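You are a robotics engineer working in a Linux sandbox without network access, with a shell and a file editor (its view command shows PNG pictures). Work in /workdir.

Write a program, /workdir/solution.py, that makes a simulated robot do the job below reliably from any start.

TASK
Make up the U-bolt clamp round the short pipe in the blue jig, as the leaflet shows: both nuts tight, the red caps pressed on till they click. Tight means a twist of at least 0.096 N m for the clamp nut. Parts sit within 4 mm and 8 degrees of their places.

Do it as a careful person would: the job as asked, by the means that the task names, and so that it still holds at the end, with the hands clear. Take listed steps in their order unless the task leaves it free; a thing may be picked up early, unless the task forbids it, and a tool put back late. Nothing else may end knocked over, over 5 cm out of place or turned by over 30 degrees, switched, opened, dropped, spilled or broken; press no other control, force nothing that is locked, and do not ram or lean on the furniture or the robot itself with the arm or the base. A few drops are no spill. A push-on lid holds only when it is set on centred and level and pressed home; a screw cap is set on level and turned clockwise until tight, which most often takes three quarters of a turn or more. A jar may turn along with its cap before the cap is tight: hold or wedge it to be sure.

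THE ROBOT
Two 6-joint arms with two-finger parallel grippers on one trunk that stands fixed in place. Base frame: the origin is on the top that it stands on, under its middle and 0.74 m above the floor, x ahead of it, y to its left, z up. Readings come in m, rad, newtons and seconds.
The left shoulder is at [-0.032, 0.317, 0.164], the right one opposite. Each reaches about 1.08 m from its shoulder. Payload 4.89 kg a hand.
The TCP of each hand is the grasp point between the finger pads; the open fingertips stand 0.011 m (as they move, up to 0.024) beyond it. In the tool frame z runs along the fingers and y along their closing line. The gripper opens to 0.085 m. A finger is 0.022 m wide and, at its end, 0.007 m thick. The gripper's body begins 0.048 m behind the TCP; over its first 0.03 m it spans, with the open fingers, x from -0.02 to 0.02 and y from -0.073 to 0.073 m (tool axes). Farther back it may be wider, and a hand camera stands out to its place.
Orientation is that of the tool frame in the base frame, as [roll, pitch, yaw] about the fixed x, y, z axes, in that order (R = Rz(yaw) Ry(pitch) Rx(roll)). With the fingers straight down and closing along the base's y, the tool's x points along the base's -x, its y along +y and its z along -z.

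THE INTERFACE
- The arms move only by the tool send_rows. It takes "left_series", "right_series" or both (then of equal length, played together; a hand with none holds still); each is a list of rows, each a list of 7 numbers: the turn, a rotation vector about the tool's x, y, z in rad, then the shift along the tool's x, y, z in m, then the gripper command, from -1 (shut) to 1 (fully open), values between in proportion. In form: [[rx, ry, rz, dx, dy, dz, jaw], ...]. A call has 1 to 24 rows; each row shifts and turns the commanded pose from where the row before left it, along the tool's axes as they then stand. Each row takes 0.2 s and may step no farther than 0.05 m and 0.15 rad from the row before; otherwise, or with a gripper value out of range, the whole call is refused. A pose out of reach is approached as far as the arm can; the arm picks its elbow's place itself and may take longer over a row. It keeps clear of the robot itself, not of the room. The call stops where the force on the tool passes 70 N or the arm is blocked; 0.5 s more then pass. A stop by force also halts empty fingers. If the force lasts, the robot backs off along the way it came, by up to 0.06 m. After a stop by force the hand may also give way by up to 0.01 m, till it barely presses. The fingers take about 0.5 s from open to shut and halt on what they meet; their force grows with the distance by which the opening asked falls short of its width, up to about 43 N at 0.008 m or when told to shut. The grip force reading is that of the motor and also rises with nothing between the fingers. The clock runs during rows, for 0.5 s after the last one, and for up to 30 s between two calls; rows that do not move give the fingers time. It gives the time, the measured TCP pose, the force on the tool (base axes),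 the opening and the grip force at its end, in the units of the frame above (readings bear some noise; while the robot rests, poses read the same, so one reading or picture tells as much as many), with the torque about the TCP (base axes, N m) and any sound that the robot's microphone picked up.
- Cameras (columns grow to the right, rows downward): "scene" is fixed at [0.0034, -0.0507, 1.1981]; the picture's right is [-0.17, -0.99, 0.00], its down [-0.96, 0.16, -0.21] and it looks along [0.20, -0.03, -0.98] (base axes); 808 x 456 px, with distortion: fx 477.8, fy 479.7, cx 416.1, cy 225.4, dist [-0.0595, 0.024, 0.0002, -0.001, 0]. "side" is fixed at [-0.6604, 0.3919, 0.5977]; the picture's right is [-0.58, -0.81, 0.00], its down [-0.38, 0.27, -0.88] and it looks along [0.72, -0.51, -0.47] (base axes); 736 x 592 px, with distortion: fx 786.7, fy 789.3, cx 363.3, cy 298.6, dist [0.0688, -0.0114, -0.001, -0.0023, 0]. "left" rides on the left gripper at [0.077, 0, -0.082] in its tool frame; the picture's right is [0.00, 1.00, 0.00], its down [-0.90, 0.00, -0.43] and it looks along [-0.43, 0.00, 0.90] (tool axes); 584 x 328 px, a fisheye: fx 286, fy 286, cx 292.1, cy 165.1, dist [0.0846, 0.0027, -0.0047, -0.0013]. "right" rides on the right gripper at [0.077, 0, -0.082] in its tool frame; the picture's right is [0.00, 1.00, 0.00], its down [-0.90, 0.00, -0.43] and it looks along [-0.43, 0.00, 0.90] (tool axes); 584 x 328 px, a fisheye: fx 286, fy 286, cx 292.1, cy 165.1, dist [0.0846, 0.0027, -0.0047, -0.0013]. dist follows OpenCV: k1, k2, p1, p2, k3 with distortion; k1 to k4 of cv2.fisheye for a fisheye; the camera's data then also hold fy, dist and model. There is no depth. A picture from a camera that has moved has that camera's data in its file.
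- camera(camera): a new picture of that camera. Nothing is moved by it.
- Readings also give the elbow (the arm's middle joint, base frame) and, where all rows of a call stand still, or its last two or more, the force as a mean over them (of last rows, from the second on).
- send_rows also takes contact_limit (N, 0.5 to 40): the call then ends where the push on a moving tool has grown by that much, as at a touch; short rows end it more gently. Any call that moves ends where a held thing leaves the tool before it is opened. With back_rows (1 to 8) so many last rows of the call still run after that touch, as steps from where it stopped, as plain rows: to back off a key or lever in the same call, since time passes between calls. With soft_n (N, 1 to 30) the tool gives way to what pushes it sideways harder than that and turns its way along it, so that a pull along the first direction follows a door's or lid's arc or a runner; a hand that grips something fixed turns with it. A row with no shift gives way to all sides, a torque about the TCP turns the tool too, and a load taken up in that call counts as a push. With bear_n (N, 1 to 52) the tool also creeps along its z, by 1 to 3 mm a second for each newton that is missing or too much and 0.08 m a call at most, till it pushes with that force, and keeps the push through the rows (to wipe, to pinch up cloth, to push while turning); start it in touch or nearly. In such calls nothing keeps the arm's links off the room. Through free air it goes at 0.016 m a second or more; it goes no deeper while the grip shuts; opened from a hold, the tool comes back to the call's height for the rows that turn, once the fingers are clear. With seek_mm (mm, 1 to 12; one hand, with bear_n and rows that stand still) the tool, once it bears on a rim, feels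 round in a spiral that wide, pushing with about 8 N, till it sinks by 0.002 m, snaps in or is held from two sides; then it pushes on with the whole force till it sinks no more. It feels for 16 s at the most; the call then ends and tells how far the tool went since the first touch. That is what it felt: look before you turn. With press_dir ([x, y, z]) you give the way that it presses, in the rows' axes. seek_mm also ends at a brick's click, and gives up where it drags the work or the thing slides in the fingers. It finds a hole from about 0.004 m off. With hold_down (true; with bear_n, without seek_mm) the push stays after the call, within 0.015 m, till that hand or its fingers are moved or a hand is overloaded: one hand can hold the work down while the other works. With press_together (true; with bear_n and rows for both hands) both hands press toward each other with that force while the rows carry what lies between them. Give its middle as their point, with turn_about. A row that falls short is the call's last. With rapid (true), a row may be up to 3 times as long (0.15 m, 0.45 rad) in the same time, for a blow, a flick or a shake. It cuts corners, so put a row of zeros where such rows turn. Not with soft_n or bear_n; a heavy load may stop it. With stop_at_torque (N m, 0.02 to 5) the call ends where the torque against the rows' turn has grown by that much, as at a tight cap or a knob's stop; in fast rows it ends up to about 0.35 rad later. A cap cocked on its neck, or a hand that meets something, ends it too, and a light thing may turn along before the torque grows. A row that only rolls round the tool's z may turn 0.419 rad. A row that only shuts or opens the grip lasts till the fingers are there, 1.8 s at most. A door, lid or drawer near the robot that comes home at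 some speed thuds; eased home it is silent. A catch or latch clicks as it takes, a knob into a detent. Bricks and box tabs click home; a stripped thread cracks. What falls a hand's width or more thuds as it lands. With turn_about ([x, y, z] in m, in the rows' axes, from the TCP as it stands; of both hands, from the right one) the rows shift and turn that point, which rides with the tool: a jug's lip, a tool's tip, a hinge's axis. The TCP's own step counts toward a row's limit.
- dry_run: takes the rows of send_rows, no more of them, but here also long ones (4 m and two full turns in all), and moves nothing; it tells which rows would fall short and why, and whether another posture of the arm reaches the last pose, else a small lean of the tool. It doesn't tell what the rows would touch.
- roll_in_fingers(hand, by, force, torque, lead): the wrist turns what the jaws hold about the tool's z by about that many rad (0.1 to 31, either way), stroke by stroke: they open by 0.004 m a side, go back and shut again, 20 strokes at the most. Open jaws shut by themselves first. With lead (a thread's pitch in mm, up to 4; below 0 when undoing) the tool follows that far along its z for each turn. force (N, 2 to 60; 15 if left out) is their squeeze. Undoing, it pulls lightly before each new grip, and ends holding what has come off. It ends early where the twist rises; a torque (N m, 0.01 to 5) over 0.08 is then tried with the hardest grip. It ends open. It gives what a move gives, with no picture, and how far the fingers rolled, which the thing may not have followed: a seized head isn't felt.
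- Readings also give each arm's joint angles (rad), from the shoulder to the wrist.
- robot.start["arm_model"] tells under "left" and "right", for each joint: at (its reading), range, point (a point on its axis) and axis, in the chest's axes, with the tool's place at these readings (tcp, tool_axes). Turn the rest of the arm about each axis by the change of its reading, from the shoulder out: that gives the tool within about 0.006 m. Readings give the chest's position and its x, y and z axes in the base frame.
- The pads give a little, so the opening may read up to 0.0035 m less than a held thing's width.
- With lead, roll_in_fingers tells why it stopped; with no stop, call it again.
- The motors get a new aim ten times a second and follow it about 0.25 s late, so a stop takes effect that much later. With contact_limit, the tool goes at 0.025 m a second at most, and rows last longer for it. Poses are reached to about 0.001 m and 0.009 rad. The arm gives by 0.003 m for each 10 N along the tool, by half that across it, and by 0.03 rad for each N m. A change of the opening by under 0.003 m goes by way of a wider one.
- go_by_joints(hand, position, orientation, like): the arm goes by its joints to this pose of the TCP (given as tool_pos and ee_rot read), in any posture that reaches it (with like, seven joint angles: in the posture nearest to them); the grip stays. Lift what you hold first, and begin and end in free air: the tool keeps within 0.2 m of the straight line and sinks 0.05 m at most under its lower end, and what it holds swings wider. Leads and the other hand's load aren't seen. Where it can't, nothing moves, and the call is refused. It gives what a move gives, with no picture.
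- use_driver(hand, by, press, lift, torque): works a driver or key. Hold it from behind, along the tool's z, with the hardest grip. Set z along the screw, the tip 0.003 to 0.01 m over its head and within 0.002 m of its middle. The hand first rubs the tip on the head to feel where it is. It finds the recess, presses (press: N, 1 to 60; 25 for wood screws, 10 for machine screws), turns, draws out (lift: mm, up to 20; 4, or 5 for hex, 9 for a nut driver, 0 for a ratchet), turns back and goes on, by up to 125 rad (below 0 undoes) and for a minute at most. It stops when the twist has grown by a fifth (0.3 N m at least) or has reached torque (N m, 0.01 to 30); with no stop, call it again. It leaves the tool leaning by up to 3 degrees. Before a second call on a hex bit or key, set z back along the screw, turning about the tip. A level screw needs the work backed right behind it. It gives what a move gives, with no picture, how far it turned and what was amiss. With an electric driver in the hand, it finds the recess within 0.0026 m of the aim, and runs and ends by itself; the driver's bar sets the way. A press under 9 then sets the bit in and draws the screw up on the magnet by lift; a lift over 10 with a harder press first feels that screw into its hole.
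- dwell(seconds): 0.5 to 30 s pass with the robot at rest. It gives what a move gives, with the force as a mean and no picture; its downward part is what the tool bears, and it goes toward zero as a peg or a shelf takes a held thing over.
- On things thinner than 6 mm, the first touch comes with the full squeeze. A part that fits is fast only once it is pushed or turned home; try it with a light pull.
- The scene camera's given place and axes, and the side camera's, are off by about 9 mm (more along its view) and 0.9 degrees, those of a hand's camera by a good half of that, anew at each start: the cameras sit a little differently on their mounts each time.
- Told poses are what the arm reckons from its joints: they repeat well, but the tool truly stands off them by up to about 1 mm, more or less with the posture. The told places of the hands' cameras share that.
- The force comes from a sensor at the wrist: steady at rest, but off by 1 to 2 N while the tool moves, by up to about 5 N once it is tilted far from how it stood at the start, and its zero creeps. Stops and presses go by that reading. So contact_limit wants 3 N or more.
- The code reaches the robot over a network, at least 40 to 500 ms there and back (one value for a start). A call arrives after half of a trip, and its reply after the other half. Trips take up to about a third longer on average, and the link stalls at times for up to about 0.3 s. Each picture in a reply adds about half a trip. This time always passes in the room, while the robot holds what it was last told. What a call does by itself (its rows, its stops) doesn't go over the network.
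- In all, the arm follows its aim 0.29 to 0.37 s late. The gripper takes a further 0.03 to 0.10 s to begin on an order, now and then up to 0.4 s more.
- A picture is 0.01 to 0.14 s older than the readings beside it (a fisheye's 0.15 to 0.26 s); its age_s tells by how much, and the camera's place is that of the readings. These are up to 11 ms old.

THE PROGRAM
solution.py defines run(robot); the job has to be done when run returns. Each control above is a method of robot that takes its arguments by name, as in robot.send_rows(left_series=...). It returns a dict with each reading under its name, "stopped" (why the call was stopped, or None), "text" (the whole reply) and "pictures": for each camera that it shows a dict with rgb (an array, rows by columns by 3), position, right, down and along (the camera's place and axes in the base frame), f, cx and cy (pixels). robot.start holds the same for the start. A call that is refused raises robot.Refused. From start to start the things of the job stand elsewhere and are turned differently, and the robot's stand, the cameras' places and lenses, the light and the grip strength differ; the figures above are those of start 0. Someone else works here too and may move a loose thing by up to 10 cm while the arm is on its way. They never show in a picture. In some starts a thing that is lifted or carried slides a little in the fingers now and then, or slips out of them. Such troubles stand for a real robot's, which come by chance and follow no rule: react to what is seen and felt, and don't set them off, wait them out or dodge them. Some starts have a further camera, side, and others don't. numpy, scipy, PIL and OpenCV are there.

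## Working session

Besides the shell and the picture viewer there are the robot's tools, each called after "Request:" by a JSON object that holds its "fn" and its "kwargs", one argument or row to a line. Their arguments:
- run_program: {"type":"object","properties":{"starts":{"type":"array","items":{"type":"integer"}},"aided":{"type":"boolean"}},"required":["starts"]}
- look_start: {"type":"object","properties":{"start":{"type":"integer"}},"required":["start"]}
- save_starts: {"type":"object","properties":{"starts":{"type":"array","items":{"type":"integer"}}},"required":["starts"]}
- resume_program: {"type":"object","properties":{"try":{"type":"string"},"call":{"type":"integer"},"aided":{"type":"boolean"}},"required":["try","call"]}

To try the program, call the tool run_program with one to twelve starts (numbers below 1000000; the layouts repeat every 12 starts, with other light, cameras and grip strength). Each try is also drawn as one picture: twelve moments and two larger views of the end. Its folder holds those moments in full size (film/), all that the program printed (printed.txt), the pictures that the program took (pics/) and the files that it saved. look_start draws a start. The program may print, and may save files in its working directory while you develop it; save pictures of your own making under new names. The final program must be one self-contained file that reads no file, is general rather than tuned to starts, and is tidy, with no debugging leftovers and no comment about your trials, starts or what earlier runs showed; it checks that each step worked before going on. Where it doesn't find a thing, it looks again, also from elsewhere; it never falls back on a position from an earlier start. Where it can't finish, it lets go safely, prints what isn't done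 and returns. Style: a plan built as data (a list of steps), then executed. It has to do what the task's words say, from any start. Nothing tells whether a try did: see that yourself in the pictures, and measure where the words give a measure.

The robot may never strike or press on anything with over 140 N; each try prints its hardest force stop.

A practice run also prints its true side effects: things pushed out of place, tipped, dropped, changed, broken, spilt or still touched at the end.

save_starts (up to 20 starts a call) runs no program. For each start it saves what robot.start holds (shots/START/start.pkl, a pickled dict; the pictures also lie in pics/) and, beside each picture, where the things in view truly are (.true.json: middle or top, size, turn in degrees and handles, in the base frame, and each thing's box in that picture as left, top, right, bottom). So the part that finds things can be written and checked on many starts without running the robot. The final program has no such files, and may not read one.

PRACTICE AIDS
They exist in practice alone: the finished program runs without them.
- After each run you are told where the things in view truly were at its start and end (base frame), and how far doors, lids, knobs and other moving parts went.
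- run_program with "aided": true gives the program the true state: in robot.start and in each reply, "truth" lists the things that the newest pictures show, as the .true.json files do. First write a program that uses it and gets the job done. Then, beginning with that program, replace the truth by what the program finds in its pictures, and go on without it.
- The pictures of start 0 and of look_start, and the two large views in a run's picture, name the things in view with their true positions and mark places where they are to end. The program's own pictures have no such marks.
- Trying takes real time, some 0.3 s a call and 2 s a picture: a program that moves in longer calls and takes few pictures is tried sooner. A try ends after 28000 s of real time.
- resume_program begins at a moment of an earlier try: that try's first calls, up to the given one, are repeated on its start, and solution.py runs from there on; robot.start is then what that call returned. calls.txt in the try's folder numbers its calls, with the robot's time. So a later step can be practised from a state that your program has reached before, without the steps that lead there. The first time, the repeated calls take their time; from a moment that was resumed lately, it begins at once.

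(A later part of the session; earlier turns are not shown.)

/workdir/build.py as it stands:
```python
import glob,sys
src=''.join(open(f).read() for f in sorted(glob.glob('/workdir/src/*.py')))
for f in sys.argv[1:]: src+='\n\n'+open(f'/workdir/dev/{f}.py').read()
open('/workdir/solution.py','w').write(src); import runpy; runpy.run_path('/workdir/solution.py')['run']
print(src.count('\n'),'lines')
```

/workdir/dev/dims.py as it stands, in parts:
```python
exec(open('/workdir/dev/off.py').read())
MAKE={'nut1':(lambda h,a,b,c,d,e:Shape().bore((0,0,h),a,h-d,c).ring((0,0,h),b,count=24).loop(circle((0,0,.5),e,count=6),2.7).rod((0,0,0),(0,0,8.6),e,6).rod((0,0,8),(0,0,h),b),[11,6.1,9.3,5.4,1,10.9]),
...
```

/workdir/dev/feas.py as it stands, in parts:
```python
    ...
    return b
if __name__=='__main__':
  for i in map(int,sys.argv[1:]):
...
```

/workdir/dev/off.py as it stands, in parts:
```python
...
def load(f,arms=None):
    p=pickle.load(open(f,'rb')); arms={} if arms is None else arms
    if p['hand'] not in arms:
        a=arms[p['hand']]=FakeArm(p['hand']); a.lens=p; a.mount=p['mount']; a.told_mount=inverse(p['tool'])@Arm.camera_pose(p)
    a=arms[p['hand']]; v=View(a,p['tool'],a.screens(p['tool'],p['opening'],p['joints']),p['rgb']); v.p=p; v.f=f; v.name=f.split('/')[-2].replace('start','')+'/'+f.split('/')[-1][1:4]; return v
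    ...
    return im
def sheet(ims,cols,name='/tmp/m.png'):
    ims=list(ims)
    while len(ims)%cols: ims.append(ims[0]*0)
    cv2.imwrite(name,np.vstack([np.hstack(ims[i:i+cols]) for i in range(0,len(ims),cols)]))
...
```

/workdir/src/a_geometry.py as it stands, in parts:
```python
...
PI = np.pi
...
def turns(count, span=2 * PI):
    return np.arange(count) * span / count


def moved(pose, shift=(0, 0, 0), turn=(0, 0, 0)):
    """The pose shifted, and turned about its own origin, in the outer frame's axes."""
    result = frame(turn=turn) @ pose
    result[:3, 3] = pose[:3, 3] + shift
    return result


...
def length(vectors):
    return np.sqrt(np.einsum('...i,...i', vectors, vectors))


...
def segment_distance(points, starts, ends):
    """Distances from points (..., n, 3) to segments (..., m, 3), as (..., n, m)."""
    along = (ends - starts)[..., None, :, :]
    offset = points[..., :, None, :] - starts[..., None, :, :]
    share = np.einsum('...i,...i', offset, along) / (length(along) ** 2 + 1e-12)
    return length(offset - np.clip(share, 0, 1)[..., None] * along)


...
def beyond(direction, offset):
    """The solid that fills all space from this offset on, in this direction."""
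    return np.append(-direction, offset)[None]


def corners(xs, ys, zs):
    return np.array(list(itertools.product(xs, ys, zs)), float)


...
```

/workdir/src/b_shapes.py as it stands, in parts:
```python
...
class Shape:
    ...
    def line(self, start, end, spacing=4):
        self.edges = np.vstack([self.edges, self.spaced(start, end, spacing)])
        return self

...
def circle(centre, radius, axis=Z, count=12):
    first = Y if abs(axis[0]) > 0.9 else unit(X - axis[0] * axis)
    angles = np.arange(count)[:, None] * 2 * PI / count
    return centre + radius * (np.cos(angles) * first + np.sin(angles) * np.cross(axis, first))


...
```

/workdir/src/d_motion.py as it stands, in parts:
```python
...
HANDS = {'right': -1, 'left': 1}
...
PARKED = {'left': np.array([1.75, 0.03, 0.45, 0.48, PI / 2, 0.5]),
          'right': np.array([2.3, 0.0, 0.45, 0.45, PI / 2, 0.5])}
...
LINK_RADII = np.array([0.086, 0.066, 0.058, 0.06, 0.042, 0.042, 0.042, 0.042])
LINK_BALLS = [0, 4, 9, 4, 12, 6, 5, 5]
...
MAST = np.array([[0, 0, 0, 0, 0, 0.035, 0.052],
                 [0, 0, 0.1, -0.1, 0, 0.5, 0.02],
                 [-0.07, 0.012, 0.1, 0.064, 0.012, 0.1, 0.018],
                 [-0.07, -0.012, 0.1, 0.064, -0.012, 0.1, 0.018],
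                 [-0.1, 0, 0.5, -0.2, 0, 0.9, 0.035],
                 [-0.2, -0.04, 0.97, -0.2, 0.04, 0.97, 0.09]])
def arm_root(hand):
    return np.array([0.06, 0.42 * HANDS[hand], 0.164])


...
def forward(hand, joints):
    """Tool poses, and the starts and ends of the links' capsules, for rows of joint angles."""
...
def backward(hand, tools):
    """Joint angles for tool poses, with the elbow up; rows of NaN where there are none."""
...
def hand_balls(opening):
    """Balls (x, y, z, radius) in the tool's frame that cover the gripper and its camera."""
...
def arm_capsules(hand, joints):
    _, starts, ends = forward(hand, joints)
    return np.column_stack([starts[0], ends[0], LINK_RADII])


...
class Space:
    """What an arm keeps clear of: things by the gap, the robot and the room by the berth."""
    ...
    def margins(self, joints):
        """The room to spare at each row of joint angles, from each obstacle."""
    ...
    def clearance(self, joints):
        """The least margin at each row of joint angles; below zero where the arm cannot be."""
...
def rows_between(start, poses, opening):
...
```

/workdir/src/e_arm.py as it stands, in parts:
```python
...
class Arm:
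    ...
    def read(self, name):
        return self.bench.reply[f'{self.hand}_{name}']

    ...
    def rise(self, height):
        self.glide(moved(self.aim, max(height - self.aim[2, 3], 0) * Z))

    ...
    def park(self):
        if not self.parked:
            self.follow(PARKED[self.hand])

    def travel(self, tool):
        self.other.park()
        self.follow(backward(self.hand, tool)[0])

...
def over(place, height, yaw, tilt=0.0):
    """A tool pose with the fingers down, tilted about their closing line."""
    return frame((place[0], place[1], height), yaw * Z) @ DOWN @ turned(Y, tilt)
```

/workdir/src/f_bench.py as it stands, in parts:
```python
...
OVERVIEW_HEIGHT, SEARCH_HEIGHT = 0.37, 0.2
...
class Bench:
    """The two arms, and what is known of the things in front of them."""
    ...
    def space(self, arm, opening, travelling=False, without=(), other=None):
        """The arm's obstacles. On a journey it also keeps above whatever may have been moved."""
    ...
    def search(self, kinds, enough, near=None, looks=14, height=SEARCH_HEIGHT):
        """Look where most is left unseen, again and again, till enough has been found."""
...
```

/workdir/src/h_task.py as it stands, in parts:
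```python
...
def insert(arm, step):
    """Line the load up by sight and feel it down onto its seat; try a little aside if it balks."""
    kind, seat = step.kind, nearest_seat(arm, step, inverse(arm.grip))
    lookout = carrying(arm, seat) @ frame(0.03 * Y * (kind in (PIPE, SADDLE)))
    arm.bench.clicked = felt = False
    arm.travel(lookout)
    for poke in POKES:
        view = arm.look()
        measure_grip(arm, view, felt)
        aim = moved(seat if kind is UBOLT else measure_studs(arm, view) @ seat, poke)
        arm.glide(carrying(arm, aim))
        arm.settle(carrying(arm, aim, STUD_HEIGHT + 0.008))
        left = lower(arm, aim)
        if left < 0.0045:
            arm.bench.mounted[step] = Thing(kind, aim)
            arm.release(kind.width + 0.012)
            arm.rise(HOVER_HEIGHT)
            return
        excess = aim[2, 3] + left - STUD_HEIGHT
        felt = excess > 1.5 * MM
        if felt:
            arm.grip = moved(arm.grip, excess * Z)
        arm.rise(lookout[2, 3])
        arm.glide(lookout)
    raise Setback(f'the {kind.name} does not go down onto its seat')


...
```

Request:
{"fn": "run_program", "kwargs": {
  "starts": [30],
  "aided": true
}}

```text
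start 30: the program ran to its end; ended at 21 s after 12 calls; force stops 0; side effects: none; picture: runs/025_start30/film.png
truly, at the start (base frame, m): u-bolt middle [0.285, 0.073, 0.051], turned -91.0 degrees; short pipe middle [0.097, 0.16, 0.021], turned -114.0 degrees; saddle middle [0.303, -0.123, 0.008], turned -147.0 degrees; clamp washer middle [0.272, -0.242, 0.027], turned -71.0 degrees; clamp washer middle [0.289, -0.295, 0.027], turned -71.0 degrees; clamp nut middle [0.101, -0.229, 0.005], turned -173.0 degrees; red thread cap middle [0.138, -0.32, 0.008], turned -48.0 degrees; clamp nut middle [-0.019, -0.347, 0.005], turned 139.0 degrees; red thread cap middle [0.087, -0.16, 0.008], turned 76.0 degrees; leaflet middle [0.483, -0.113, 0.133], turned -97.0 degrees; rack post middle [0.261, -0.664, 0.128], turned -90.0 degrees; rack post middle [0.261, -0.736, 0.128], turned -90.0 degrees; black holder middle [0.286, 0.073, 0.026], turned -91.0 degrees; post holder middle [0.265, -0.7, 0.015], turned -90.0 degrees; washer board middle [0.28, -0.268, 0.015], turned -71.0 degrees; yellow sign middle [0.151, -0.74, 0.03], turned -90.0 degrees
truly, at the end (base frame, m): u-bolt middle [0.285, 0.073, 0.051], turned -91.0 degrees; short pipe middle [0.097, 0.16, 0.021], turned -114.0 degrees; saddle middle [0.303, -0.123, 0.008], turned -147.0 degrees; clamp washer middle [0.272, -0.242, 0.027], turned -71.0 degrees; clamp washer middle [0.289, -0.295, 0.027], turned -71.0 degrees; clamp nut middle [0.101, -0.229, 0.005], turned -173.0 degrees; red thread cap middle [0.138, -0.32, 0.008], turned -48.0 degrees; clamp nut middle [-0.019, -0.347, 0.005], turned 139.0 degrees; red thread cap middle [0.087, -0.16, 0.008], turned 76.0 degrees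; washer board middle [0.28, -0.268, 0.015], turned -71.0 degrees; black holder middle [0.286, 0.073, 0.026], turned -91.0 degrees; leaflet middle [0.483, -0.113, 0.133], turned -97.0 degrees
fall short: row 6, 7, 8, 9, 10, 11, 12, 13, 14, 15, 16, 17, 18, 19, 20, 21 (row 6: the arm would meet the robot's body; short by 0.005 m and 0.0 rad; no clear posture reaches the last pose from here)
{'stopped': None, 'text': 'left hand would fall short: row 2 (row 2: the arm would meet the other arm; short by 0.144 m and 0.0 rad; no clear posture reaches the last pose from here)', 'left hand would fall short': 'row 2 (row 2: the arm would meet the other arm; short by 0.144 m and 0.0 rad; no clear posture reaches the last pose from here)', 'truth': [{'name': 'u-bolt', 'centre': [0.285, 0.073, 0.051], 'size': [0.07, 0.012, 0.089], 'yaw': -91.0, 'tilt': 1, 'foot_top_z': [0.007, 0.096]}, {'name': 'short pipe', 'centre': [0.097, 0.16, 0.021], 'size': [0.042, 0.084, 0.042], 'yaw': -114.0, 'tilt': 7, 'foot_top_z': [-0.003, 0.045]}, {'name': 'saddle', 'centre': [0.303, -0.123, 0.008], 'size': [0.084, 0.026, 0.016], 'yaw': -147.0, 'tilt': 0, 'foot_top_z': [0.0, 0.017]}, {'name': 'clamp washer', 'centre': [0.272, -0.242, 0.027], 'size': [0.024, 0.024, 0.002], 'yaw': -71.0, 'tilt': 0, 'foot_top_z': [0.026, 0.029]}, {'name': 'clamp washer', 'centre': [0.289, -0.295, 0.027], 'size': [0.024, 0.024, 0.002], 'yaw': -71.0, 'tilt': 0, 'foot_top_z': [0.026, 0.029]}, {'name': 'clamp nut', 'centre': [0.101, -0.229, 0.005], 'size': [0.019, 0.022, 0.01], 'yaw': -173.0, 'tilt': 0, 'foot_top_z': [0.0, 0.01]}, {'name': 'red thread cap', 'centre': [0.138, -0.32, 0.008], 'size': [0.016, 0.016, 0.015], 'yaw': -48.0, 'tilt': 0, 'foot_top_z': [0.0, 0.015]}, {'name': 'clamp nut', 'centre': [-0.019, -0.347, 0.005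], 'size': [0.019, 0.022, 0.01], 'yaw': 139.0, 'tilt': 0, 'foot_top_z': [0.0, 0.01]}, {'name': 'red thread cap', 'centre': [0.087, -0.16, 0.008], 'size': [0.016, 0.016, 0.015], 'yaw': 76.0, 'tilt': 0, 'foot_top_z': [0.0, 0.015]}, {'name': 'washer board', 'centre': [0.28, -0.268, 0.015], 'size': [0.116, 0.06, 0.03], 'yaw': -71.0, 'tilt': 0, 'foot_top_z': [0.0, 0.031]}, {'name': 'black holder', 'centre': [0.286, 0.073, 0.026], 'size': [0.12, 0.07, 0.051], 'yaw': -91.0, 'tilt': 0, 'foot_top_z': [0.0, 0.051]}, {'name': 'leaflet', 'centre': [0.483, -0.113, 0.133], 'size': [0.42, 0.193, 0.265], 'yaw': -97.0, 'tilt': 0, 'foot_top_z': [0.0, 0.265]}], 'pictures': {}}
left hand would fall short: row 8, 9, 10, 11, 12, 13, 14, 15, 16, 17, 18, 19, 20, 21 (row 8: the arm would meet the other arm; short by 0.004 m and 0.0 rad; no clear posture reaches the last pose from here)
0.917595386505127
```

```bash
cd /workdir; cat > dev/case.py <<'E'
def probe(a,poses,opening):
    try:
        r=a.bench.robot.dry_run(**{a.hand+'_series':rows_between(a.aim,poses,opening)})
    except a.bench.robot.Refused as e: return 'REFUSED '+str(e)
    return r['text']
def run(robot):
    b=Bench(robot); R,L=b.arms; out=[]; rng=np.random.default_rng(1); F=arm_root('right')*(1,1,0)
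    for a in b.arms: a.rise(OVERVIEW_HEIGHT)
    for A,phi,op,n in ((L,137,.027,500),(L,54,.027,400),(L,100,.06,200),(R,54,.027,150)):
        d=np.array([np.cos(np.radians(phi)),np.sin(np.radians(phi)),0])
        T=[over(F+(.25 if A is L else .36)*d,.15,y) for y in turns(24)]; J=backward(A.hand,T); ok=b.space(A,op,True).clearance(J)>0
        k=np.nanargmin(np.abs(J[:,5])+10*~ok); A.opening=op; A.travel(T[k])
        for i in range(n):
            yaw=rng.uniform(0,2*PI); tilt=rng.choice([0,rng.uniform(-.8,.8),rng.uniform(-.8,.8)]); z=rng.choice([.026,.026,rng.uniform(.03,.2)]); 
            P=[over(F+r*d,h,yaw,tilt) for r,h in ((.25,.15),(.25,z),(.03,z))]
            if np.isnan(backward(A.hand,P[:2])).any(): continue
            out.append((A.hand,phi,op,yaw,tilt,z,P[-1],d,probe(A,P,op)))
    pickle.dump(out,open('probes.pkl','wb'))
E
python build.py harness resume
```

```text
1725 lines
```

Request:
{"fn": "run_program", "kwargs": {
  "starts": [30],
  "aided": true
}}

```text
start 30: the program ran to its end; ended at 217 s after 1156 calls; force stops 0; side effects: none; picture: runs/026_start30/film.png
truly, at the start (base frame, m): u-bolt middle [0.285, 0.073, 0.051], turned -91.0 degrees; short pipe middle [0.097, 0.16, 0.021], turned -114.0 degrees; saddle middle [0.303, -0.123, 0.008], turned -147.0 degrees; clamp washer middle [0.272, -0.242, 0.027], turned -71.0 degrees; clamp washer middle [0.289, -0.295, 0.027], turned -71.0 degrees; clamp nut middle [0.101, -0.229, 0.005], turned -173.0 degrees; red thread cap middle [0.138, -0.32, 0.008], turned -48.0 degrees; clamp nut middle [-0.019, -0.347, 0.005], turned 139.0 degrees; red thread cap middle [0.087, -0.16, 0.008], turned 76.0 degrees; leaflet middle [0.483, -0.113, 0.133], turned -97.0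 degrees; rack post middle [0.261, -0.664, 0.128], turned -90.0 degrees; rack post middle [0.261, -0.736, 0.128], turned -90.0 degrees; black holder middle [0.286, 0.073, 0.026], turned -91.0 degrees; post holder middle [0.265, -0.7, 0.015], turned -90.0 degrees; washer board middle [0.28, -0.268, 0.015], turned -71.0 degrees; yellow sign middle [0.151, -0.74, 0.03], turned -90.0 degrees
truly, at the end (base frame, m): u-bolt middle [0.285, 0.073, 0.051], turned -91.0 degrees; short pipe middle [0.097, 0.16, 0.021], turned -114.0 degrees; saddle middle [0.303, -0.123, 0.008], turned -147.0 degrees; clamp washer middle [0.272, -0.242, 0.027], turned -71.0 degrees; clamp washer middle [0.289, -0.295, 0.027], turned -71.0 degrees; clamp nut middle [0.101, -0.229, 0.005], turned -173.0 degrees; red thread cap middle [0.138, -0.32, 0.008], turned -48.0 degrees; clamp nut middle [-0.019, -0.347, 0.005], turned 139.0 degrees; red thread cap middle [0.087, -0.16, 0.008], turned 76.0 degrees; washer board middle [0.28, -0.268, 0.015], turned -71.0 degrees; leaflet middle [0.483, -0.113, 0.133], turned -97.0 degrees; black holder middle [0.286, 0.073, 0.026], turned -91.0 degrees; pipe rest middle [0.2, 0.24, 0.01], turned -90.0 degrees
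```

```bash
cd /workdir; cat > dev/probes.py <<'E'
exec(open('/workdir/dev/off.py').read())
import re,collections
def parsed(f):
    D=[]; C=collections.Counter()
    for hand,phi,op,yaw,tilt,z,P,d,t in pickle.load(open(f,'rb')):
        m=re.search(r'\(row (\d+): (.*?); short by ([\d.]+) m and ([\d.]+) rad',t)
        C[m and (m[1],m[2])]+=1
        if m and m[1]=='3' and 'meet' in m[2]: D.append(dict(hand=hand,phi=phi,op=op,yaw=yaw,tilt=tilt,z=z,pose=moved(P,float(m[3])*d),r=.03+float(m[3]),why=m[2][19:]))
    return D,C
if __name__=='__main__':
    D,C=parsed('runs/026_start30/probes.pkl'); print(C)
    im=np.full((900,1500,3),255,np.uint8)
    def plot(ox,oy,pts,xr,title):
        for r in range(80,221,20): cv2.line(im,(ox,oy+400-int((r-70)*2.5)),(ox+480,oy+400-int((r-70)*2.5)),(220,220,220)); cv2.putText(im,str(r),(ox,oy+400-int((r-70)*2.5)),0,.4,(0,0,0))
        for x,e in pts: cv2.circle(im,(ox+int((x-xr[0])/(xr[1]-xr[0])*480),oy+400-int((e['r']*1000-70)*2.5)),3 if e['phi']==137 else 2,(0,0,255) if 'body' in e['why'] else (255,0,0) if 'other' in e['why'] else (0,150,0),-1 if e['phi']==137 else 1)
        cv2.putText(im,title,(ox+50,oy+15),0,.5,(0,0,0))
    def cam(e): x=e['pose'][:3,0]; return (np.degrees(np.arctan2(x[1],x[0]))-e['phi']+180)%360-180
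    L=[e for e in D if e['hand']=='left' and e['op']<.03]
    plot(0,0,[(cam(e),e) for e in L if e['tilt']==0 and e['z']==.026],(-180,180),'tilt0 z26 vs camera dir (0=away)')
    plot(500,0,[(e['z'],e) for e in L if e['tilt']==0 and abs(cam(e))<100],(0,.2),'tilt0 vs z')
    plot(1000,0,[(e['tilt'],e) for e in L if e['z']==.026 and abs(cam(e))<30],(-.8,.8),'camera away, vs tilt')
    plot(0,450,[(e['tilt'],e) for e in L if e['z']==.026 and abs(cam(e))>150],(-.8,.8),'camera toward, vs tilt')
    plot(500,450,[(cam(e),e) for e in D if e['op']>.03 and e['tilt']==0 and e['z']==.026],(-180,180),'open 60')
    plot(1000,450,[(cam(e),e) for e in D if e['hand']=='right'],(-180,180),'right')
    cv2.imwrite('/tmp/m.png',im)
E
python dev/probes.py
```

```text
Counter({('3', "the arm would meet the robot's body"): 488, ('3', 'the arm would meet the other arm'): 475, ('1', "the arm would meet the robot's body"): 127, ('2', "the arm would meet the robot's body"): 37, ('2', 'the arm would meet the other arm'): 14, ('3', 'joint 6 at its end (1 is at the shoulder)'): 2})
```

View /tmp/m.png

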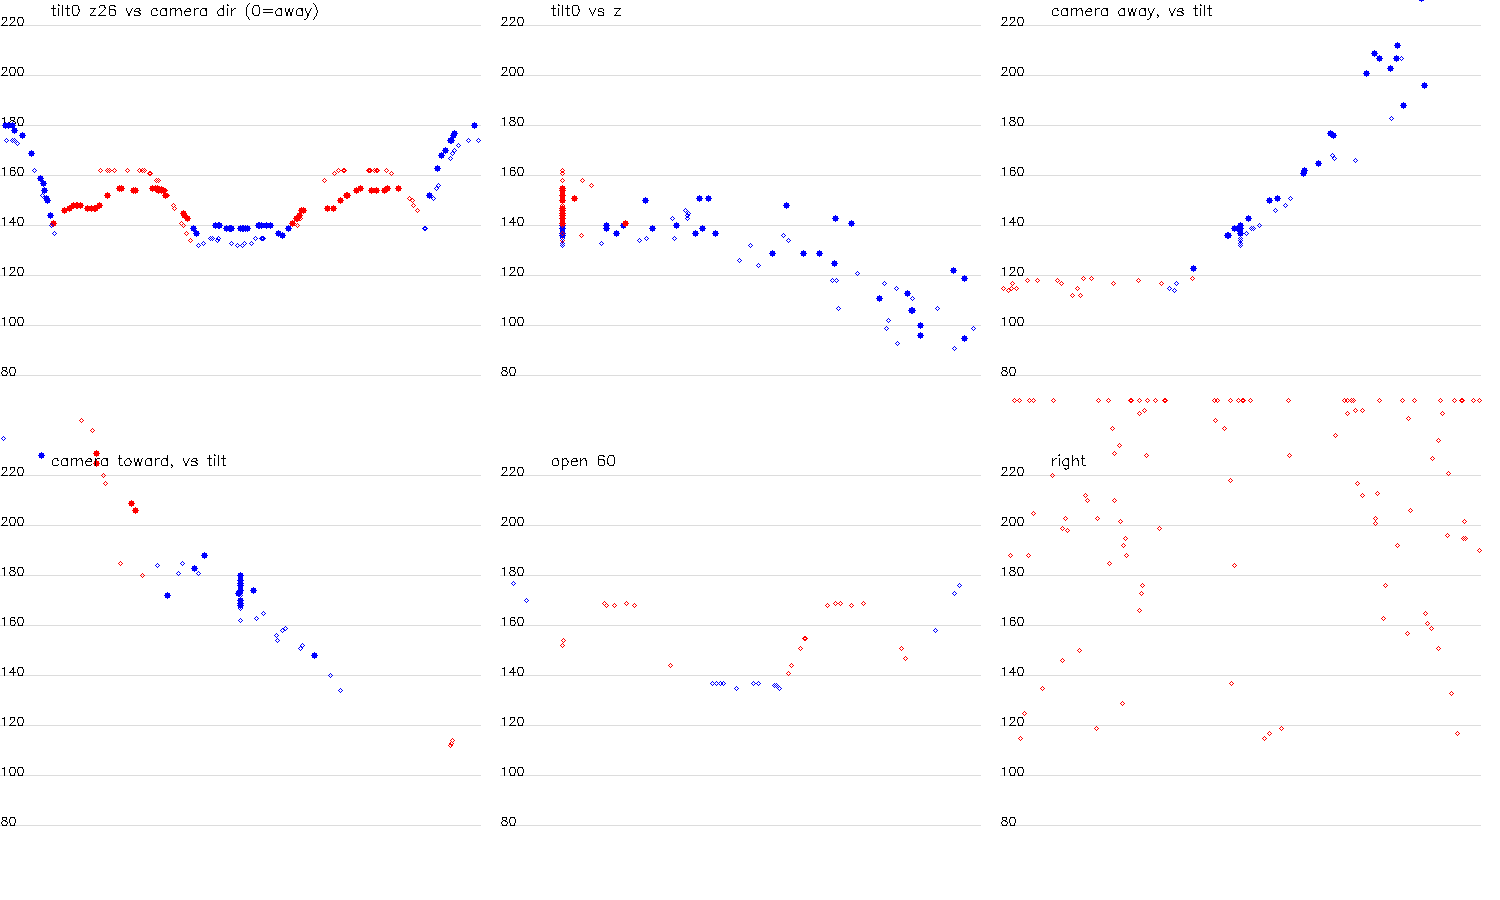

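```bash
cd /workdir; sed -n 20,32p runs/024_start25/calls.txt | cut -c1-250; cat > dev/case.py <<'E'
def probe(a,poses,opening):
    try:
        r=a.bench.robot.dry_run(**{a.hand+'_series':rows_between(a.aim,poses,opening)})
    except a.bench.robot.Refused as e: return 'REFUSED '+str(e)
    return r['text']
def run(robot):
    b=Bench(robot); R,L=b.arms; out=[]; rng=np.random.default_rng(1)
    for a in b.arms: a.rise(OVERVIEW_HEIGHT)
    for a in b.arms: a.park()
    for A,n in ((L,500),(R,300)):
        k=0
        while k<n:
            T=over((rng.uniform(-.1,.45),rng.uniform(-.5,.45)),rng.choice([.15,.2,.37,.5]),rng.uniform(0,2*PI),rng.choice([0,.25,-.4]))
            J=backward(A.hand,T)[0]
            if np.isnan(J).any(): continue
            k+=1; Q=np.linspace(A.joints,J,25)[1:]
            out.append((A.hand,A.joints,Q,probe(A,list(forward(A.hand,Q)[0]),.004)))
    pickle.dump(out,open('probes.pkl','wb'))
E
python build.py harness resume
```

```text
20 72.3 s send_rows
21 75.1 s send_rows
22 78.5 s send_rows
23 79.9 s send_rows
24 82.4 s send_rows
25 83.8 s send_rows
26 86.2 s send_rows
27 87.6 s send_rows
28 91.3 s send_rows
29 92.7 s send_rows
30 95.1 s send_rows
31 96.5 s send_rows
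32 101.0 s send_rows
1725 lines
```

Request:
{"fn": "run_program", "kwargs": {
  "starts": [25],
  "aided": true
}}

```text
start 25: the program ran to its end; ended at 246 s after 807 calls; force stops 0; side effects: none; picture: runs/027_start25/film.png
truly, at the start (base frame, m): u-bolt middle [0.136, 0.124, 0.051], turned -59.0 degrees; short pipe middle [0.292, 0.063, 0.021], turned 50.0 degrees; saddle middle [0.283, 0.229, 0.008], turned 131.0 degrees; clamp washer middle [0.246, -0.287, 0.027], turned -99.0 degrees; clamp washer middle [0.237, -0.342, 0.027], turned -99.0 degrees; clamp nut middle [0.261, -0.067, 0.005], turned 19.0 degrees; red thread cap middle [0.107, -0.029, 0.008], turned -89.0 degrees; clamp nut middle [0.046, -0.244, 0.005], turned 156.0 degrees; red thread cap middle [0.148, -0.006, 0.008], turned -65.0 degrees; leaflet middle [0.463, -0.014, 0.133], turned -87.0 degrees; washer board middle [0.241, -0.314, 0.015], turned -99.0 degrees
truly, at the end (base frame, m): u-bolt middle [0.136, 0.124, 0.051], turned -59.0 degrees; short pipe middle [0.292, 0.063, 0.021], turned 50.0 degrees; saddle middle [0.283, 0.229, 0.008], turned 131.0 degrees; clamp washer middle [0.246, -0.287, 0.027], turned -99.0 degrees; clamp washer middle [0.237, -0.342, 0.027], turned -99.0 degrees; clamp nut middle [0.261, -0.067, 0.005], turned 19.0 degrees; red thread cap middle [0.107, -0.029, 0.008], turned -89.0 degrees; clamp nut middle [0.046, -0.244, 0.005], turned 156.0 degrees; red thread cap middle [0.148, -0.006, 0.008], turned -65.0 degrees
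```

```bash
cd /workdir; cat > dev/probes2.py <<'E'
exec(open('/workdir/dev/off.py').read())
import re,collections
def pts(hand,J):
    tools,starts,ends=forward(hand,J); balls=hand_balls(.004)
    link = np.repeat(np.arange(8), LINK_BALLS); share = np.concatenate([np.linspace(0, 1, c) for c in LINK_BALLS])[:, None]
    in_hand = balls[:, :3] @ tools[:, :3, :3].transpose(0, 2, 1) + tools[:, None, :3, 3]
    return np.hstack([starts[:, link] * (1 - share) + ends[:, link] * share, in_hand]),np.concatenate([LINK_RADII[link], balls[:, 3]]),np.append(link,[8]*len(balls))
def data(f):
  C=collections.Counter(); free=[]; hit=[]
  for hand,J0,Q,t in pickle.load(open(f,'rb')):
    m=re.search(r'\(row (\d+): (.*?); short by ([\d.]+) m and ([\d.]+) rad',t)
    C[hand,m[2] if m else t[:50]]+=1
    if 'REFUSED' in t: continue
    k=int(m[1])-1 if m else 24
    free+=[(hand,q) for q in Q[:k]]
    if m and 'meet' in m[2]:
        a=Q[k-1] if k else J0; T=forward(hand,[a,Q[k]])[0]; s=min(1,float(m[3])/length(T[0,:3,3]-T[1,:3,3])); hit.append((hand,Q[k]+(a-Q[k])*s,m[2]))
  return C,free,hit
if __name__=='__main__':
  C,free,hit=data('runs/027_start25/probes.pkl'); print(C)
  rows=[]
  for hand,q,why in hit:
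    P,r,l=pts(hand,q); o='left' if hand=='right' else 'right'; K=np.vstack([MAST,arm_capsules(o,PARKED[o])]); d=segment_distance(P[0],K[:,:3],K[:,3:6])-K[:,6]-r[:,None]; i,j=np.unravel_index(d.argmin(),d.shape)
    rows.append((d.min(),hand,why[19:],l[i],j,P[0,i],forward(hand,q)[0][0,:3,3]))
  rows.sort(key=lambda r:-r[0])
  for r in rows[:30]+rows[30::15]: print(f'{r[0]*1000:.0f}',*r[1:])
E
python dev/probes2.py
```

```text
Counter({('left', "the arm would meet the robot's body"): 342, ('right', "the arm would meet the robot's body"): 210, ('left', 'every row is in reach'): 158, ('right', 'every row is in reach'): 90})
319 left the robot's body 6 4 [-0.084  0.395  0.482] [-0.082  0.405  0.24 ]
289 right the robot's body 6 4 [-0.103 -0.366  0.493] [-0.049 -0.443  0.27 ]
266 left the robot's body 6 4 [-0.096  0.341  0.464] [-0.094  0.351  0.222]
252 right the robot's body 6 4 [-0.048 -0.324  0.506] [-0.036 -0.382  0.271]
222 right the robot's body 6 4 [ 0.003 -0.279  0.472] [ 0.08  -0.299  0.243]
208 left the robot's body 1 2 [-0.039  0.297  0.164] [0.07  0.312 0.249]
203 left the robot's body 8 1 [0.057 0.238 0.332] [0.057 0.238 0.222]
194 left the robot's body 8 1 [0.017 0.221 0.311] [0.026 0.268 0.241]
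193 left the robot's body 8 2 [-0.058  0.215  0.174] [-0.062  0.229  0.189]
192 left the robot's body 8 1 [0.025 0.216 0.309] [0.003 0.258 0.239]
188 left the robot's body 1 0 [-0.008  0.277  0.164] [0.054 0.245 0.248]
187 left the robot's body 8 1 [-0.025  0.224  0.225] [0.014 0.253 0.156]
186 left the robot's body 8 1 [0.062 0.204 0.231] [0.081 0.247 0.161]
186 left the robot's body 1 0 [-0.004  0.275  0.164] [0.125 0.273 0.181]
186 right the robot's body 8 1 [-0.036 -0.222  0.299] [-0.034 -0.27   0.229]
183 left the robot's body 6 1 [-0.057  0.245  0.392] [-0.068  0.313  0.159]
182 left the robot's body 8 1 [-0.07   0.225  0.347] [-0.006  0.279  0.253]
177 left the robot's body 1 2 [0.088 0.264 0.164] [0.154 0.389 0.262]
175 left the robot's body 1 2 [0.046 0.263 0.164] [0.162 0.253 0.182]
174 left the robot's body 1 2 [0.051 0.262 0.164] [0.005 0.244 0.264]
174 left the robot's body 1 2 [0.063 0.262 0.164] [0.145 0.199 0.191]
169 left the robot's body 8 1 [-0.026  0.206  0.274] [-0.021  0.253  0.204]
165 right the robot's body 8 1 [ 0.068 -0.165  0.357] [ 0.076 -0.223  0.246]
150 right the robot's body 8 1 [ 0.005 -0.184  0.342] [ 0.023 -0.265  0.248]
146 left the robot's body 2 1 [-0.132  0.204  0.242] [0.123 0.3   0.265]
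136 right the robot's body 8 1 [ 0.02  -0.163  0.265] [-0.024 -0.196  0.201]
93 left the robot's body 2 1 [-0.134  0.14   0.231] [0.227 0.403 0.203]
42 right the robot's body 7 5 [-0.29  -0.107  0.837] [-0.263 -0.088  0.577]
39 right the robot's body 7 5 [-0.078 -0.099  0.866] [-0.045 -0.113  0.607]
38 right the robot's body 7 5 [-0.096 -0.105  0.852] [-0.076 -0.124  0.591]
30 left the robot's body 3 4 [-0.023  0.09   0.461] [0.213 0.416 0.217]
16 left the robot's body 7 5 [-0.068  0.078  0.915] [-0.065  0.066  0.653]
11 left the robot's body 7 5 [-0.071  0.076  0.92 ] [-0.061  0.072  0.658]
5 right the robot's body 7 5 [-0.254 -0.103  0.861] [-0.254 -0.085  0.599]
3 left the robot's body 7 5 [-0.081  0.079  0.922] [-0.065  0.075  0.66 ]
0 right the robot's body 7 5 [-0.278 -0.106  0.886] [-0.279 -0.106  0.624]
-2 right the robot's body 6 4 [-0.191 -0.074  0.823] [-0.207 -0.104  0.583]
-5 right the robot's body 7 5 [-0.168 -0.092  0.859] [-0.169 -0.091  0.597]
-8 left the robot's body 7 5 [-0.089  0.08   0.931] [-0.089  0.08   0.669]
-9 right the robot's body 7 5 [-0.17  -0.092  0.863] [-0.162 -0.067  0.602]
-12 left the robot's body 7 5 [-0.102  0.083  0.916] [-0.12   0.081  0.655]
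-14 left the robot's body 7 5 [-0.099  0.085  0.928] [-0.098  0.076  0.666]
-15 right the robot's body 8 4 [-0.145 -0.031  0.592] [-0.147 -0.078  0.521]
-17 right the robot's body 7 5 [-0.263 -0.103  0.898] [-0.247 -0.09   0.637]
-18 left the robot's body 7 5 [-0.129  0.092  0.898] [-0.125  0.065  0.637]
-20 left the robot's body 7 5 [-0.108  0.087  0.928] [-0.118  0.087  0.666]
-21 right the robot's body 7 5 [-0.26  -0.098  0.897] [-0.252 -0.108  0.636]
-22 right the robot's body 7 4 [-0.213 -0.019  0.742] [-0.22  -0.066  0.484]
-24 left the robot's body 7 5 [-0.112  0.09   0.932] [-0.111  0.086  0.67 ]
-25 left the robot's body 7 5 [-0.132  0.089  0.904] [-0.115  0.091  0.642]
-26 left the robot's body 7 5 [-0.111  0.083  0.931] [-0.116  0.085  0.669]
-27 left the robot's body 7 5 [-0.115  0.087  0.928] [-0.116  0.087  0.666]
-27 left the robot's body 7 5 [-0.113  0.09   0.941] [-0.109  0.087  0.679]
-29 left the robot's body 7 5 [-0.115  0.088  0.936] [-0.116  0.089  0.674]
-29 left the robot's body 7 5 [-0.134  0.09   0.909] [-0.121  0.097  0.648]
-30 left the robot's body 7 5 [-0.121  0.09   0.931] [-0.121  0.091  0.669]
-31 left the robot's body 7 5 [-0.119  0.086  0.931] [-0.118  0.092  0.669]
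-32 left the robot's body 7 5 [-0.118  0.089  0.941] [-0.118  0.089  0.679]
-33 left the robot's body 7 5 [-0.122  0.087  0.931] [-0.122  0.088  0.669]
-34 left the robot's body 7 5 [-0.127  0.087  0.924] [-0.127  0.088  0.662]
-36 left the robot's body 7 5 [-0.131  0.093  0.929] [-0.131  0.083  0.667]
-37 right the robot's body 6 4 [-0.2   -0.033  0.811] [-0.217 -0.037  0.569]
-40 left the robot's body 7 5 [-0.126  0.087  0.94 ] [-0.127  0.088  0.678]
-43 right the robot's body 7 5 [-0.16  -0.094  0.911] [-0.178 -0.107  0.65 ]
-54 right the robot's body 7 5 [-0.192 -0.085  0.906] [-0.172 -0.096  0.645]
```

```bash
cd /workdir; cat > /tmp/a.py <<'E'
exec(open('/workdir/dev/probes2.py').read().split("if __name__")[0])
C,free,hit=data('runs/027_start25/probes.pkl')
hit=[h for h in hit if forward(h[0],h[1])[0][0,2,3]>.4]; free=[h for h in free if forward(h[0],h[1])[0][0,2,3]>.35]
PH=np.array([pts(h[0],h[1])[0][0] for h in hit]); PF=np.array([pts(*h)[0][0] for h in free]); r=pts(*free[0])[1]; l=pts(*free[0])[2]
sel=(r>.02); PH,PF,r,l=PH[:,sel],PF[:,sel],r[sel],l[sel]
G=corners(np.arange(-.4,.2,.01),np.arange(-.15,.151,.01),np.arange(.3,1.2,.01))
from scipy.spatial import cKDTree
A=np.concatenate([PH,PF]); D=np.min([cKDTree(A[:,r==x].reshape(-1,3)).query(G)[0]-x for x in np.unique(r)],0)
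G2=G[D>.012]; votes=np.zeros(len(G2)); T=cKDTree(G2); un=0
for P in PH:
    idx=set(i for p,x in zip(P,r) for i in T.query_ball_point(p,x+.03))
    if idx: votes[list(idx)]+=1
    else: un+=1
print(len(PH),un)
im=np.zeros((900,1000,3),np.uint8)
for g,v in sorted(zip(map(tuple,G2),votes),key=lambda a:a[1]):
    if abs(g[1])<.05:
        c=int(min(255,40+50*np.log1p(v))); col=(60,0,0) if v==0 else (0,c,c)
        if v or abs(g[1])<.005: cv2.circle(im,(int((g[0]+.4)*1000),int((1.2-g[2])*1000)),4,col,-1)
    if v: c=int(min(255,40+50*np.log1p(v))); cv2.circle(im,(int(820+g[1]*1000),int((1.2-g[2])*1000)),4,(0,c,c),-1)
for k in MAST: cv2.line(im,(int((k[0]+.4)*1000),int((1.2-k[2])*1000)),(int((k[3]+.4)*1000),int((1.2-k[5])*1000)),(0,0,255),2)
f=sorted(glob.glob('runs/027_start25/film/*'))[-1]; print(f); p=cv2.imread(f); p=cv2.resize(p,None,fx=900/p.shape[0],fy=900/p.shape[0])
cv2.imwrite('/tmp/m.png',cv2.resize(np.hstack([im,p]),None,fx=.75,fy=.75,interpolation=cv2.INTER_AREA))
E
python /tmp/a.py
```

```text
522 1
runs/027_start25/film/11_246s.png
```

View /tmp/m.png

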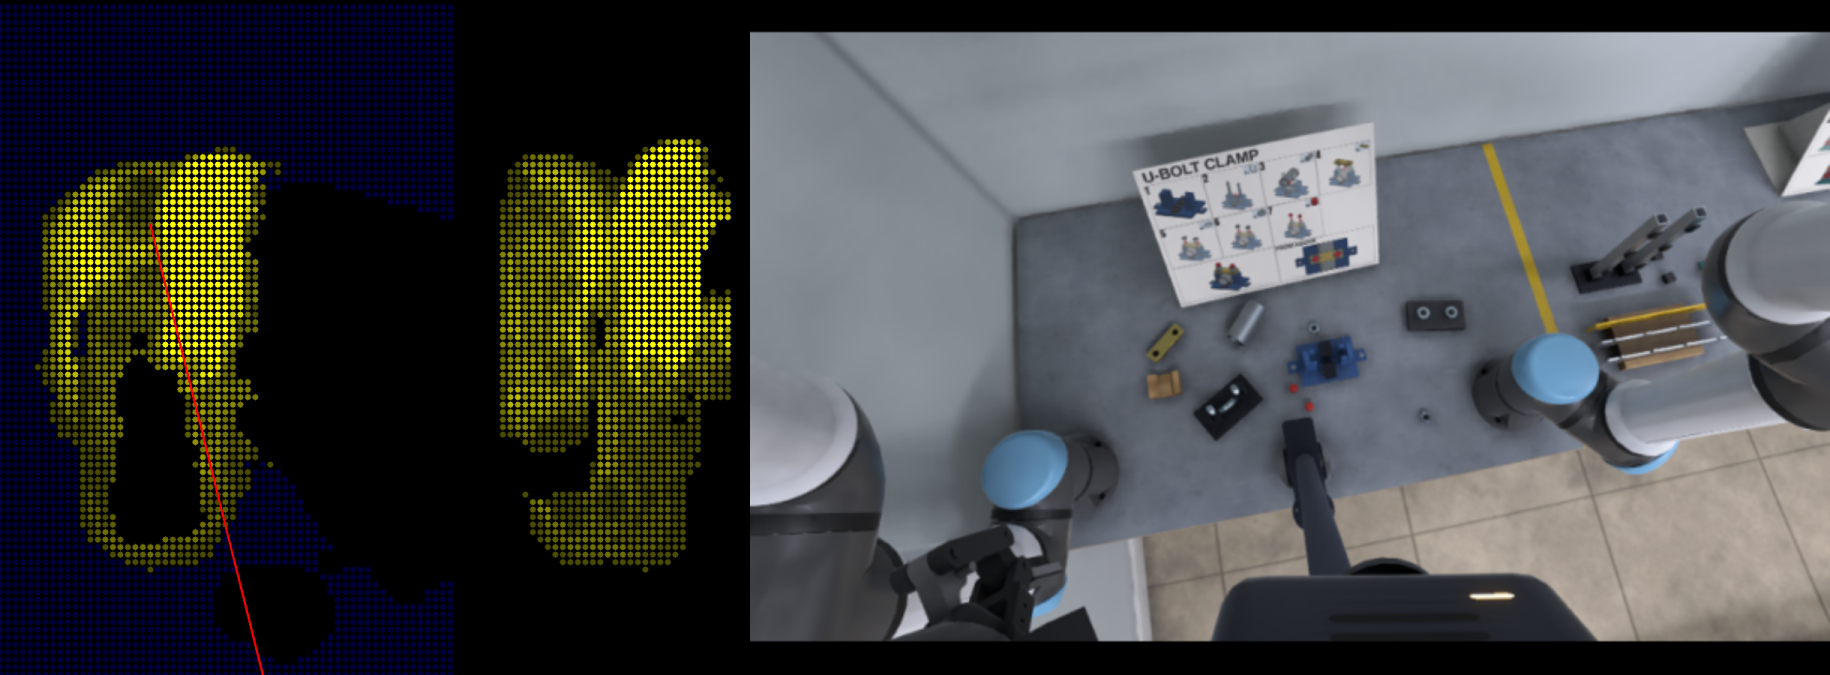

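```bash
cd /workdir; cat > /tmp/a.py <<'E'
exec(open('/workdir/dev/probes2.py').read().split("if __name__")[0])
C,free,hit=data('runs/027_start25/probes.pkl')
low=[h for h in hit if forward(h[0],h[1])[0][0,2,3]<=.4]
hit=[h for h in hit if forward(h[0],h[1])[0][0,2,3]>.4]
PH=np.array([pts(h[0],h[1])[0][0] for h in hit]); r=pts(*free[0])[1]
for top in ([-.25,0,.9,-.11,0,.9,.085],[-.24,0,.9,-.1,0,.9,.08],[-.25,0,.88,-.1,0,.91,.085]):
    K=np.vstack([MAST[:5],top]); d=(segment_distance(PH,K[:,:3],K[:,3:6])-K[:,6]-r[:,None]).min((1,2)); print(np.sort(d)[-8:]*1000,[ (segment_distance(pts(h,PARKED[h])[0],K[:,:3],K[:,3:6])-K[:,6]-r[:,None]).min() for h in HANDS])
for hand,q,why in low:
    P,r,l=pts(hand,q); K=arm_capsules(hand,q)[:3]; w=l>=5; d=segment_distance(P[0,w],K[:,:3],K[:,3:6])-K[:,6]-r[w,None]; i,j=np.unravel_index(d.argmin(),d.shape); print(hand,f'{d.min()*1000:.0f}',l[w][i],j,end=' | ')
print()
exec(open('/workdir/dev/probes.py').read().split("if __name__")[0])
D,C=parsed('runs/026_start30/probes.pkl')
for hand in HANDS:
  out=collections.defaultdict(list)
  for e in D:
    if e['hand']!=hand: continue
    q=backward(hand,e['pose'])[0]
    if np.isnan(q).any(): continue
    o='left' if hand=='right' else 'right'; K=np.vstack([MAST,arm_capsules(o,PARKED[o])])
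    m=Space(hand,hand_balls(e['op']),K,[beyond(X,9)],[beyond(X,9)],0,0).margins(q)[0]; out[e['why'],int(m.argmin())].append(m.min()*1000)
  for k,v in out.items(): print(hand,k,len(v),np.percentile(v,[0,10,50,90,100]))
E
python /tmp/a.py
```

```text
[-7.226 -7.206 -3.696 -2.724 -2.034  2.456  3.442  5.909] [np.float64(0.16777824242070286), np.float64(0.022510489694813528)]
[-1.849  0.203  1.304  1.416  2.456  2.966  5.909 11.878] [np.float64(0.17069850795022987), np.float64(0.027510489694813532)]
[-8.928 -7.349 -4.935 -1.849 -1.161  1.494  2.456  5.909] [np.float64(0.16443251581428894), np.float64(0.021280937800079357)]
left 6 8 1 | left 45 8 1 | left 6 8 2 | left 22 8 0 | left 112 8 0 | left 33 8 1 | left 47 8 1 | left 12 8 1 | left 30 8 1 | left 19 8 0 | left 25 8 0 | left 19 8 1 | left 8 8 1 | left 41 8 1 | left 31 8 1 | left 35 8 1 | left 21 8 1 | left 7 8 1 | left 17 8 1 | left 29 8 0 | left -0 8 1 | left 14 8 1 | left 7 8 1 | right 26 8 1 | right 16 8 1 | right 30 8 0 | right 31 8 1 | right 14 8 1 | right 46 8 1 | right 16 8 1 | 
right ("the robot's body", 15) 39 [-13.219  -4.57    5.89   16.221  34.428]
right ("the robot's body", 14) 68 [-13.063   5.389   6.909   7.945  20.323]
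left ('the other arm', 6) 457 [-35.14  -21.786  -8.675   9.019  17.446]
left ("the robot's body", 6) 373 [-16.141  -2.605   7.653  12.425  20.935]
left ('the other arm', 1) 13 [-22.84  -21.408 -12.206  -1.324   9.677]
left ("the robot's body", 1) 3 [-9.81  -5.605 11.214 12.946 13.379]
```

```bash
cd /workdir; for d in runs/017_* runs/024_*; do awk '/STEP lay the pipe/{f=1} /STEP put the saddle/{f=0} f' $d/log.txt | grep  "FIT measure_grip\|GRIP\|TRUE\|keep.*pipe \[\|FIT inspect" | tail -5 | sed 's/  */ /g; s/FIT //; s/measure_grip/mg/' | tr '\n' '|' | cut -c1-420; echo; done
```

```text
 keep v65 pipe [245.1 42. ] 0.78 err 0.1| mg v75 pipe 0.63 d [-0.6 0.3 -0. ] [-0. -0.7 -0. ] true-fit [ 0.2 -0.1 -0.1] tilt 142| GRIP pipe est [-0.6 0.3 0.6] true-est [ 0.5 -0.1 -0.5] tilt 142 yaw 0 toolx [-1. -0.]| inspect v85 pipe 0.72 d [-2. -0.4 1.1] [ 0. 0. -0.1] true-fit [ 0. -0.2 -0.6] tilt 142| TRUE u-bolt[0, 0, 51]t1 pipe[-3, 0, 42]t142|

 keep v92 pipe [409.3 307.2] 0.49 err 0.4| mg v102 pipe 0.48 d [-0.4 0.3 0. ] [ 0. -1.7 0. ] true-fit [ 1. -0. -0.6] tilt 48| GRIP pipe est [-0.4 0.3 1.2] true-est [ 1.6 -0. -1.4] tilt 48 yaw 0 toolx [-1. -0.]| inspect v113 pipe 0.50 d [-0.8 -1.1 1.2] [0. 0. 1.3] true-fit [-0.6 0.1 -0.7] tilt 45| TRUE u-bolt[0, 0, 51]t1 pipe[-2, 0, 42]t45|

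 keep v106 pipe [111.1 205.4] 0.63 err 0.6| mg v117 pipe 0.62 d [-0.7 0.4 0. ] [ 0. -1. -0.] true-fit [ 1.1 -1. 0.2] tilt 7| GRIP pipe est [-0.7 0.4 0.6] true-est [ 1.5 -1. -0.4] tilt 7 yaw 0 toolx [1. 0.]| inspect v126 pipe 0.72 d [-0.2 1.7 0.7] [0. 0. 0.6] true-fit [ 0.7 0.6 -0.2] tilt 8| TRUE u-bolt[0, 0, 51]t2 pipe[1, 0, 42]t8|

 keep v99 pipe [108.2 106.6] 0.56 err 0.4| mg v108 pipe 0.51 d [-0.4 0.5 0. ] [ 0. -0.8 0. ] true-fit [ 0.6 -0.4 -0.6] tilt 8| GRIP pipe est [-0.4 0.5 -0.1] true-est [ 0.9 -0.4 -1. ] tilt 8 yaw 0 toolx [-1. -0.]| inspect v118 pipe 0.61 d [-2. -0.9 2.3] [ 0. 0. -0.2] true-fit [-0.4 -0.4 -1.8] tilt 8| TRUE u-bolt[0, 1, 51]t2 pipe[-2, 0, 42]t8|

 keep v67 pipe [372.3 317.4] 0.62 err 1.4| mg v76 pipe 0.62 d [ 0.7 0.4 -0. ] [-0. -0.8 -0. ] true-fit [ 0.5 -0.6 -0.8] tilt 8| GRIP pipe est [0.7 0.4 0.5] true-est [ 0.8 -0.6 -1.2] tilt 8 yaw 0 toolx [-1. -0.]| inspect v84 pipe 0.65 d [-1.2 -0.6 0.9] [0. 0. 0.5] true-fit [-0.6 -0.2 -0.4] tilt 7| TRUE u-bolt[-1, 0, 51]t1 pipe[-3, 0, 42]t7|

 keep v68 pipe [296.4 295.6] 0.61 err 0.7| mg v79 pipe 0.57 d [0.5 0.4 0. ] [ 0. 0.5 -0. ] true-fit [ 0.7 -0.1 -0. ] tilt 8| GRIP pipe est [ 0.5 0.4 -0.1] true-est [ 0.5 -0.1 0.3] tilt 8 yaw 0 toolx [1. 0.]| inspect v87 pipe 0.69 d [ 0.2 -0.4 1.3] [0. 0. 0.7] true-fit [ 0.1 -0.4 -0.8] tilt 7| TRUE u-bolt[0, 0, 51]t1 pipe[-1, 0, 42]t7|

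 keep v88 pipe [293.6 63.6] 0.57 err 1.7| mg v99 pipe 0.59 d [-0. 0.3 -0. ] [ 0. -1.7 0. ] true-fit [ 0.7 -0.8 -0.3] tilt 8| GRIP pipe est [-0. 0.3 0.9] true-est [ 1.3 -0.8 -1.1] tilt 8 yaw 0 toolx [-1. -0.]| inspect v107 pipe 0.60 d [-0.5 -1.2 0.9] [ 0. 0. -0.9] true-fit [-1.4 0.6 -0.4] tilt 9| TRUE u-bolt[-1, -1, 51]t1 pipe[-3, 0, 42]t9|

 keep v91 pipe [313.6 -40.2] 0.51 err 0.7| mg v102 pipe 0.51 d [-0.9 1.5 4. ] [ 0. -2. -0.] true-fit [ 1.2 -1.7 -3.8] tilt 8| GRIP pipe est [-0. 1.5 4.3] true-est [ 1. -1.7 -3.5] tilt 8 yaw 0 toolx [-1. -0.]| inspect v110 pipe 0.53 d [-1.3 -2.1 0.6] [ 0. 0. -0.6] true-fit [-0.1 0.4 -0.1] tilt 9| TRUE u-bolt[0, 1, 51]t2 pipe[-1, 0, 42]t9|


 keep v96 pipe [117. 106.9] 0.63 err 1.0| mg v106 pipe 0.54 d [-0.2 0.3 0. ] [ 0. -0.7 0. ] true-fit [ 1.7 0.3 -0.2] tilt 7| GRIP pipe est [-0.2 0.3 0.1] true-est [ 1.9 0.3 -0.5] tilt 7 yaw 0 toolx [-1. 0.]| inspect v114 pipe 0.71 d [-1.1 -0.2 2.8] [0. 0. 0.1] true-fit [-1.2 1.4 -2.3] tilt 7| TRUE u-bolt[-1, -1, 51]t2 pipe[-3, 0, 42]t7|

 keep v75 pipe [ 97.2 160.3] 0.66 err 0.4| mg v86 pipe 0.60 d [-0. 0.5 -0. ] [ 0. -0.8 0. ] true-fit [ 0.5 -0.5 0.5] tilt 8| GRIP pipe est [-0.1 0.5 0.2] true-est [ 0.8 -0.5 0.1] tilt 8 yaw 0 toolx [ 1. -0.]| inspect v95 pipe 0.74 d [ 2.5 -0.9 0.7] [ 0. 0. -0.8] true-fit [-0.5 -0.3 -0.2] tilt 6| TRUE u-bolt[0, 1, 51]t2 pipe[2, 0, 42]t6|
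```

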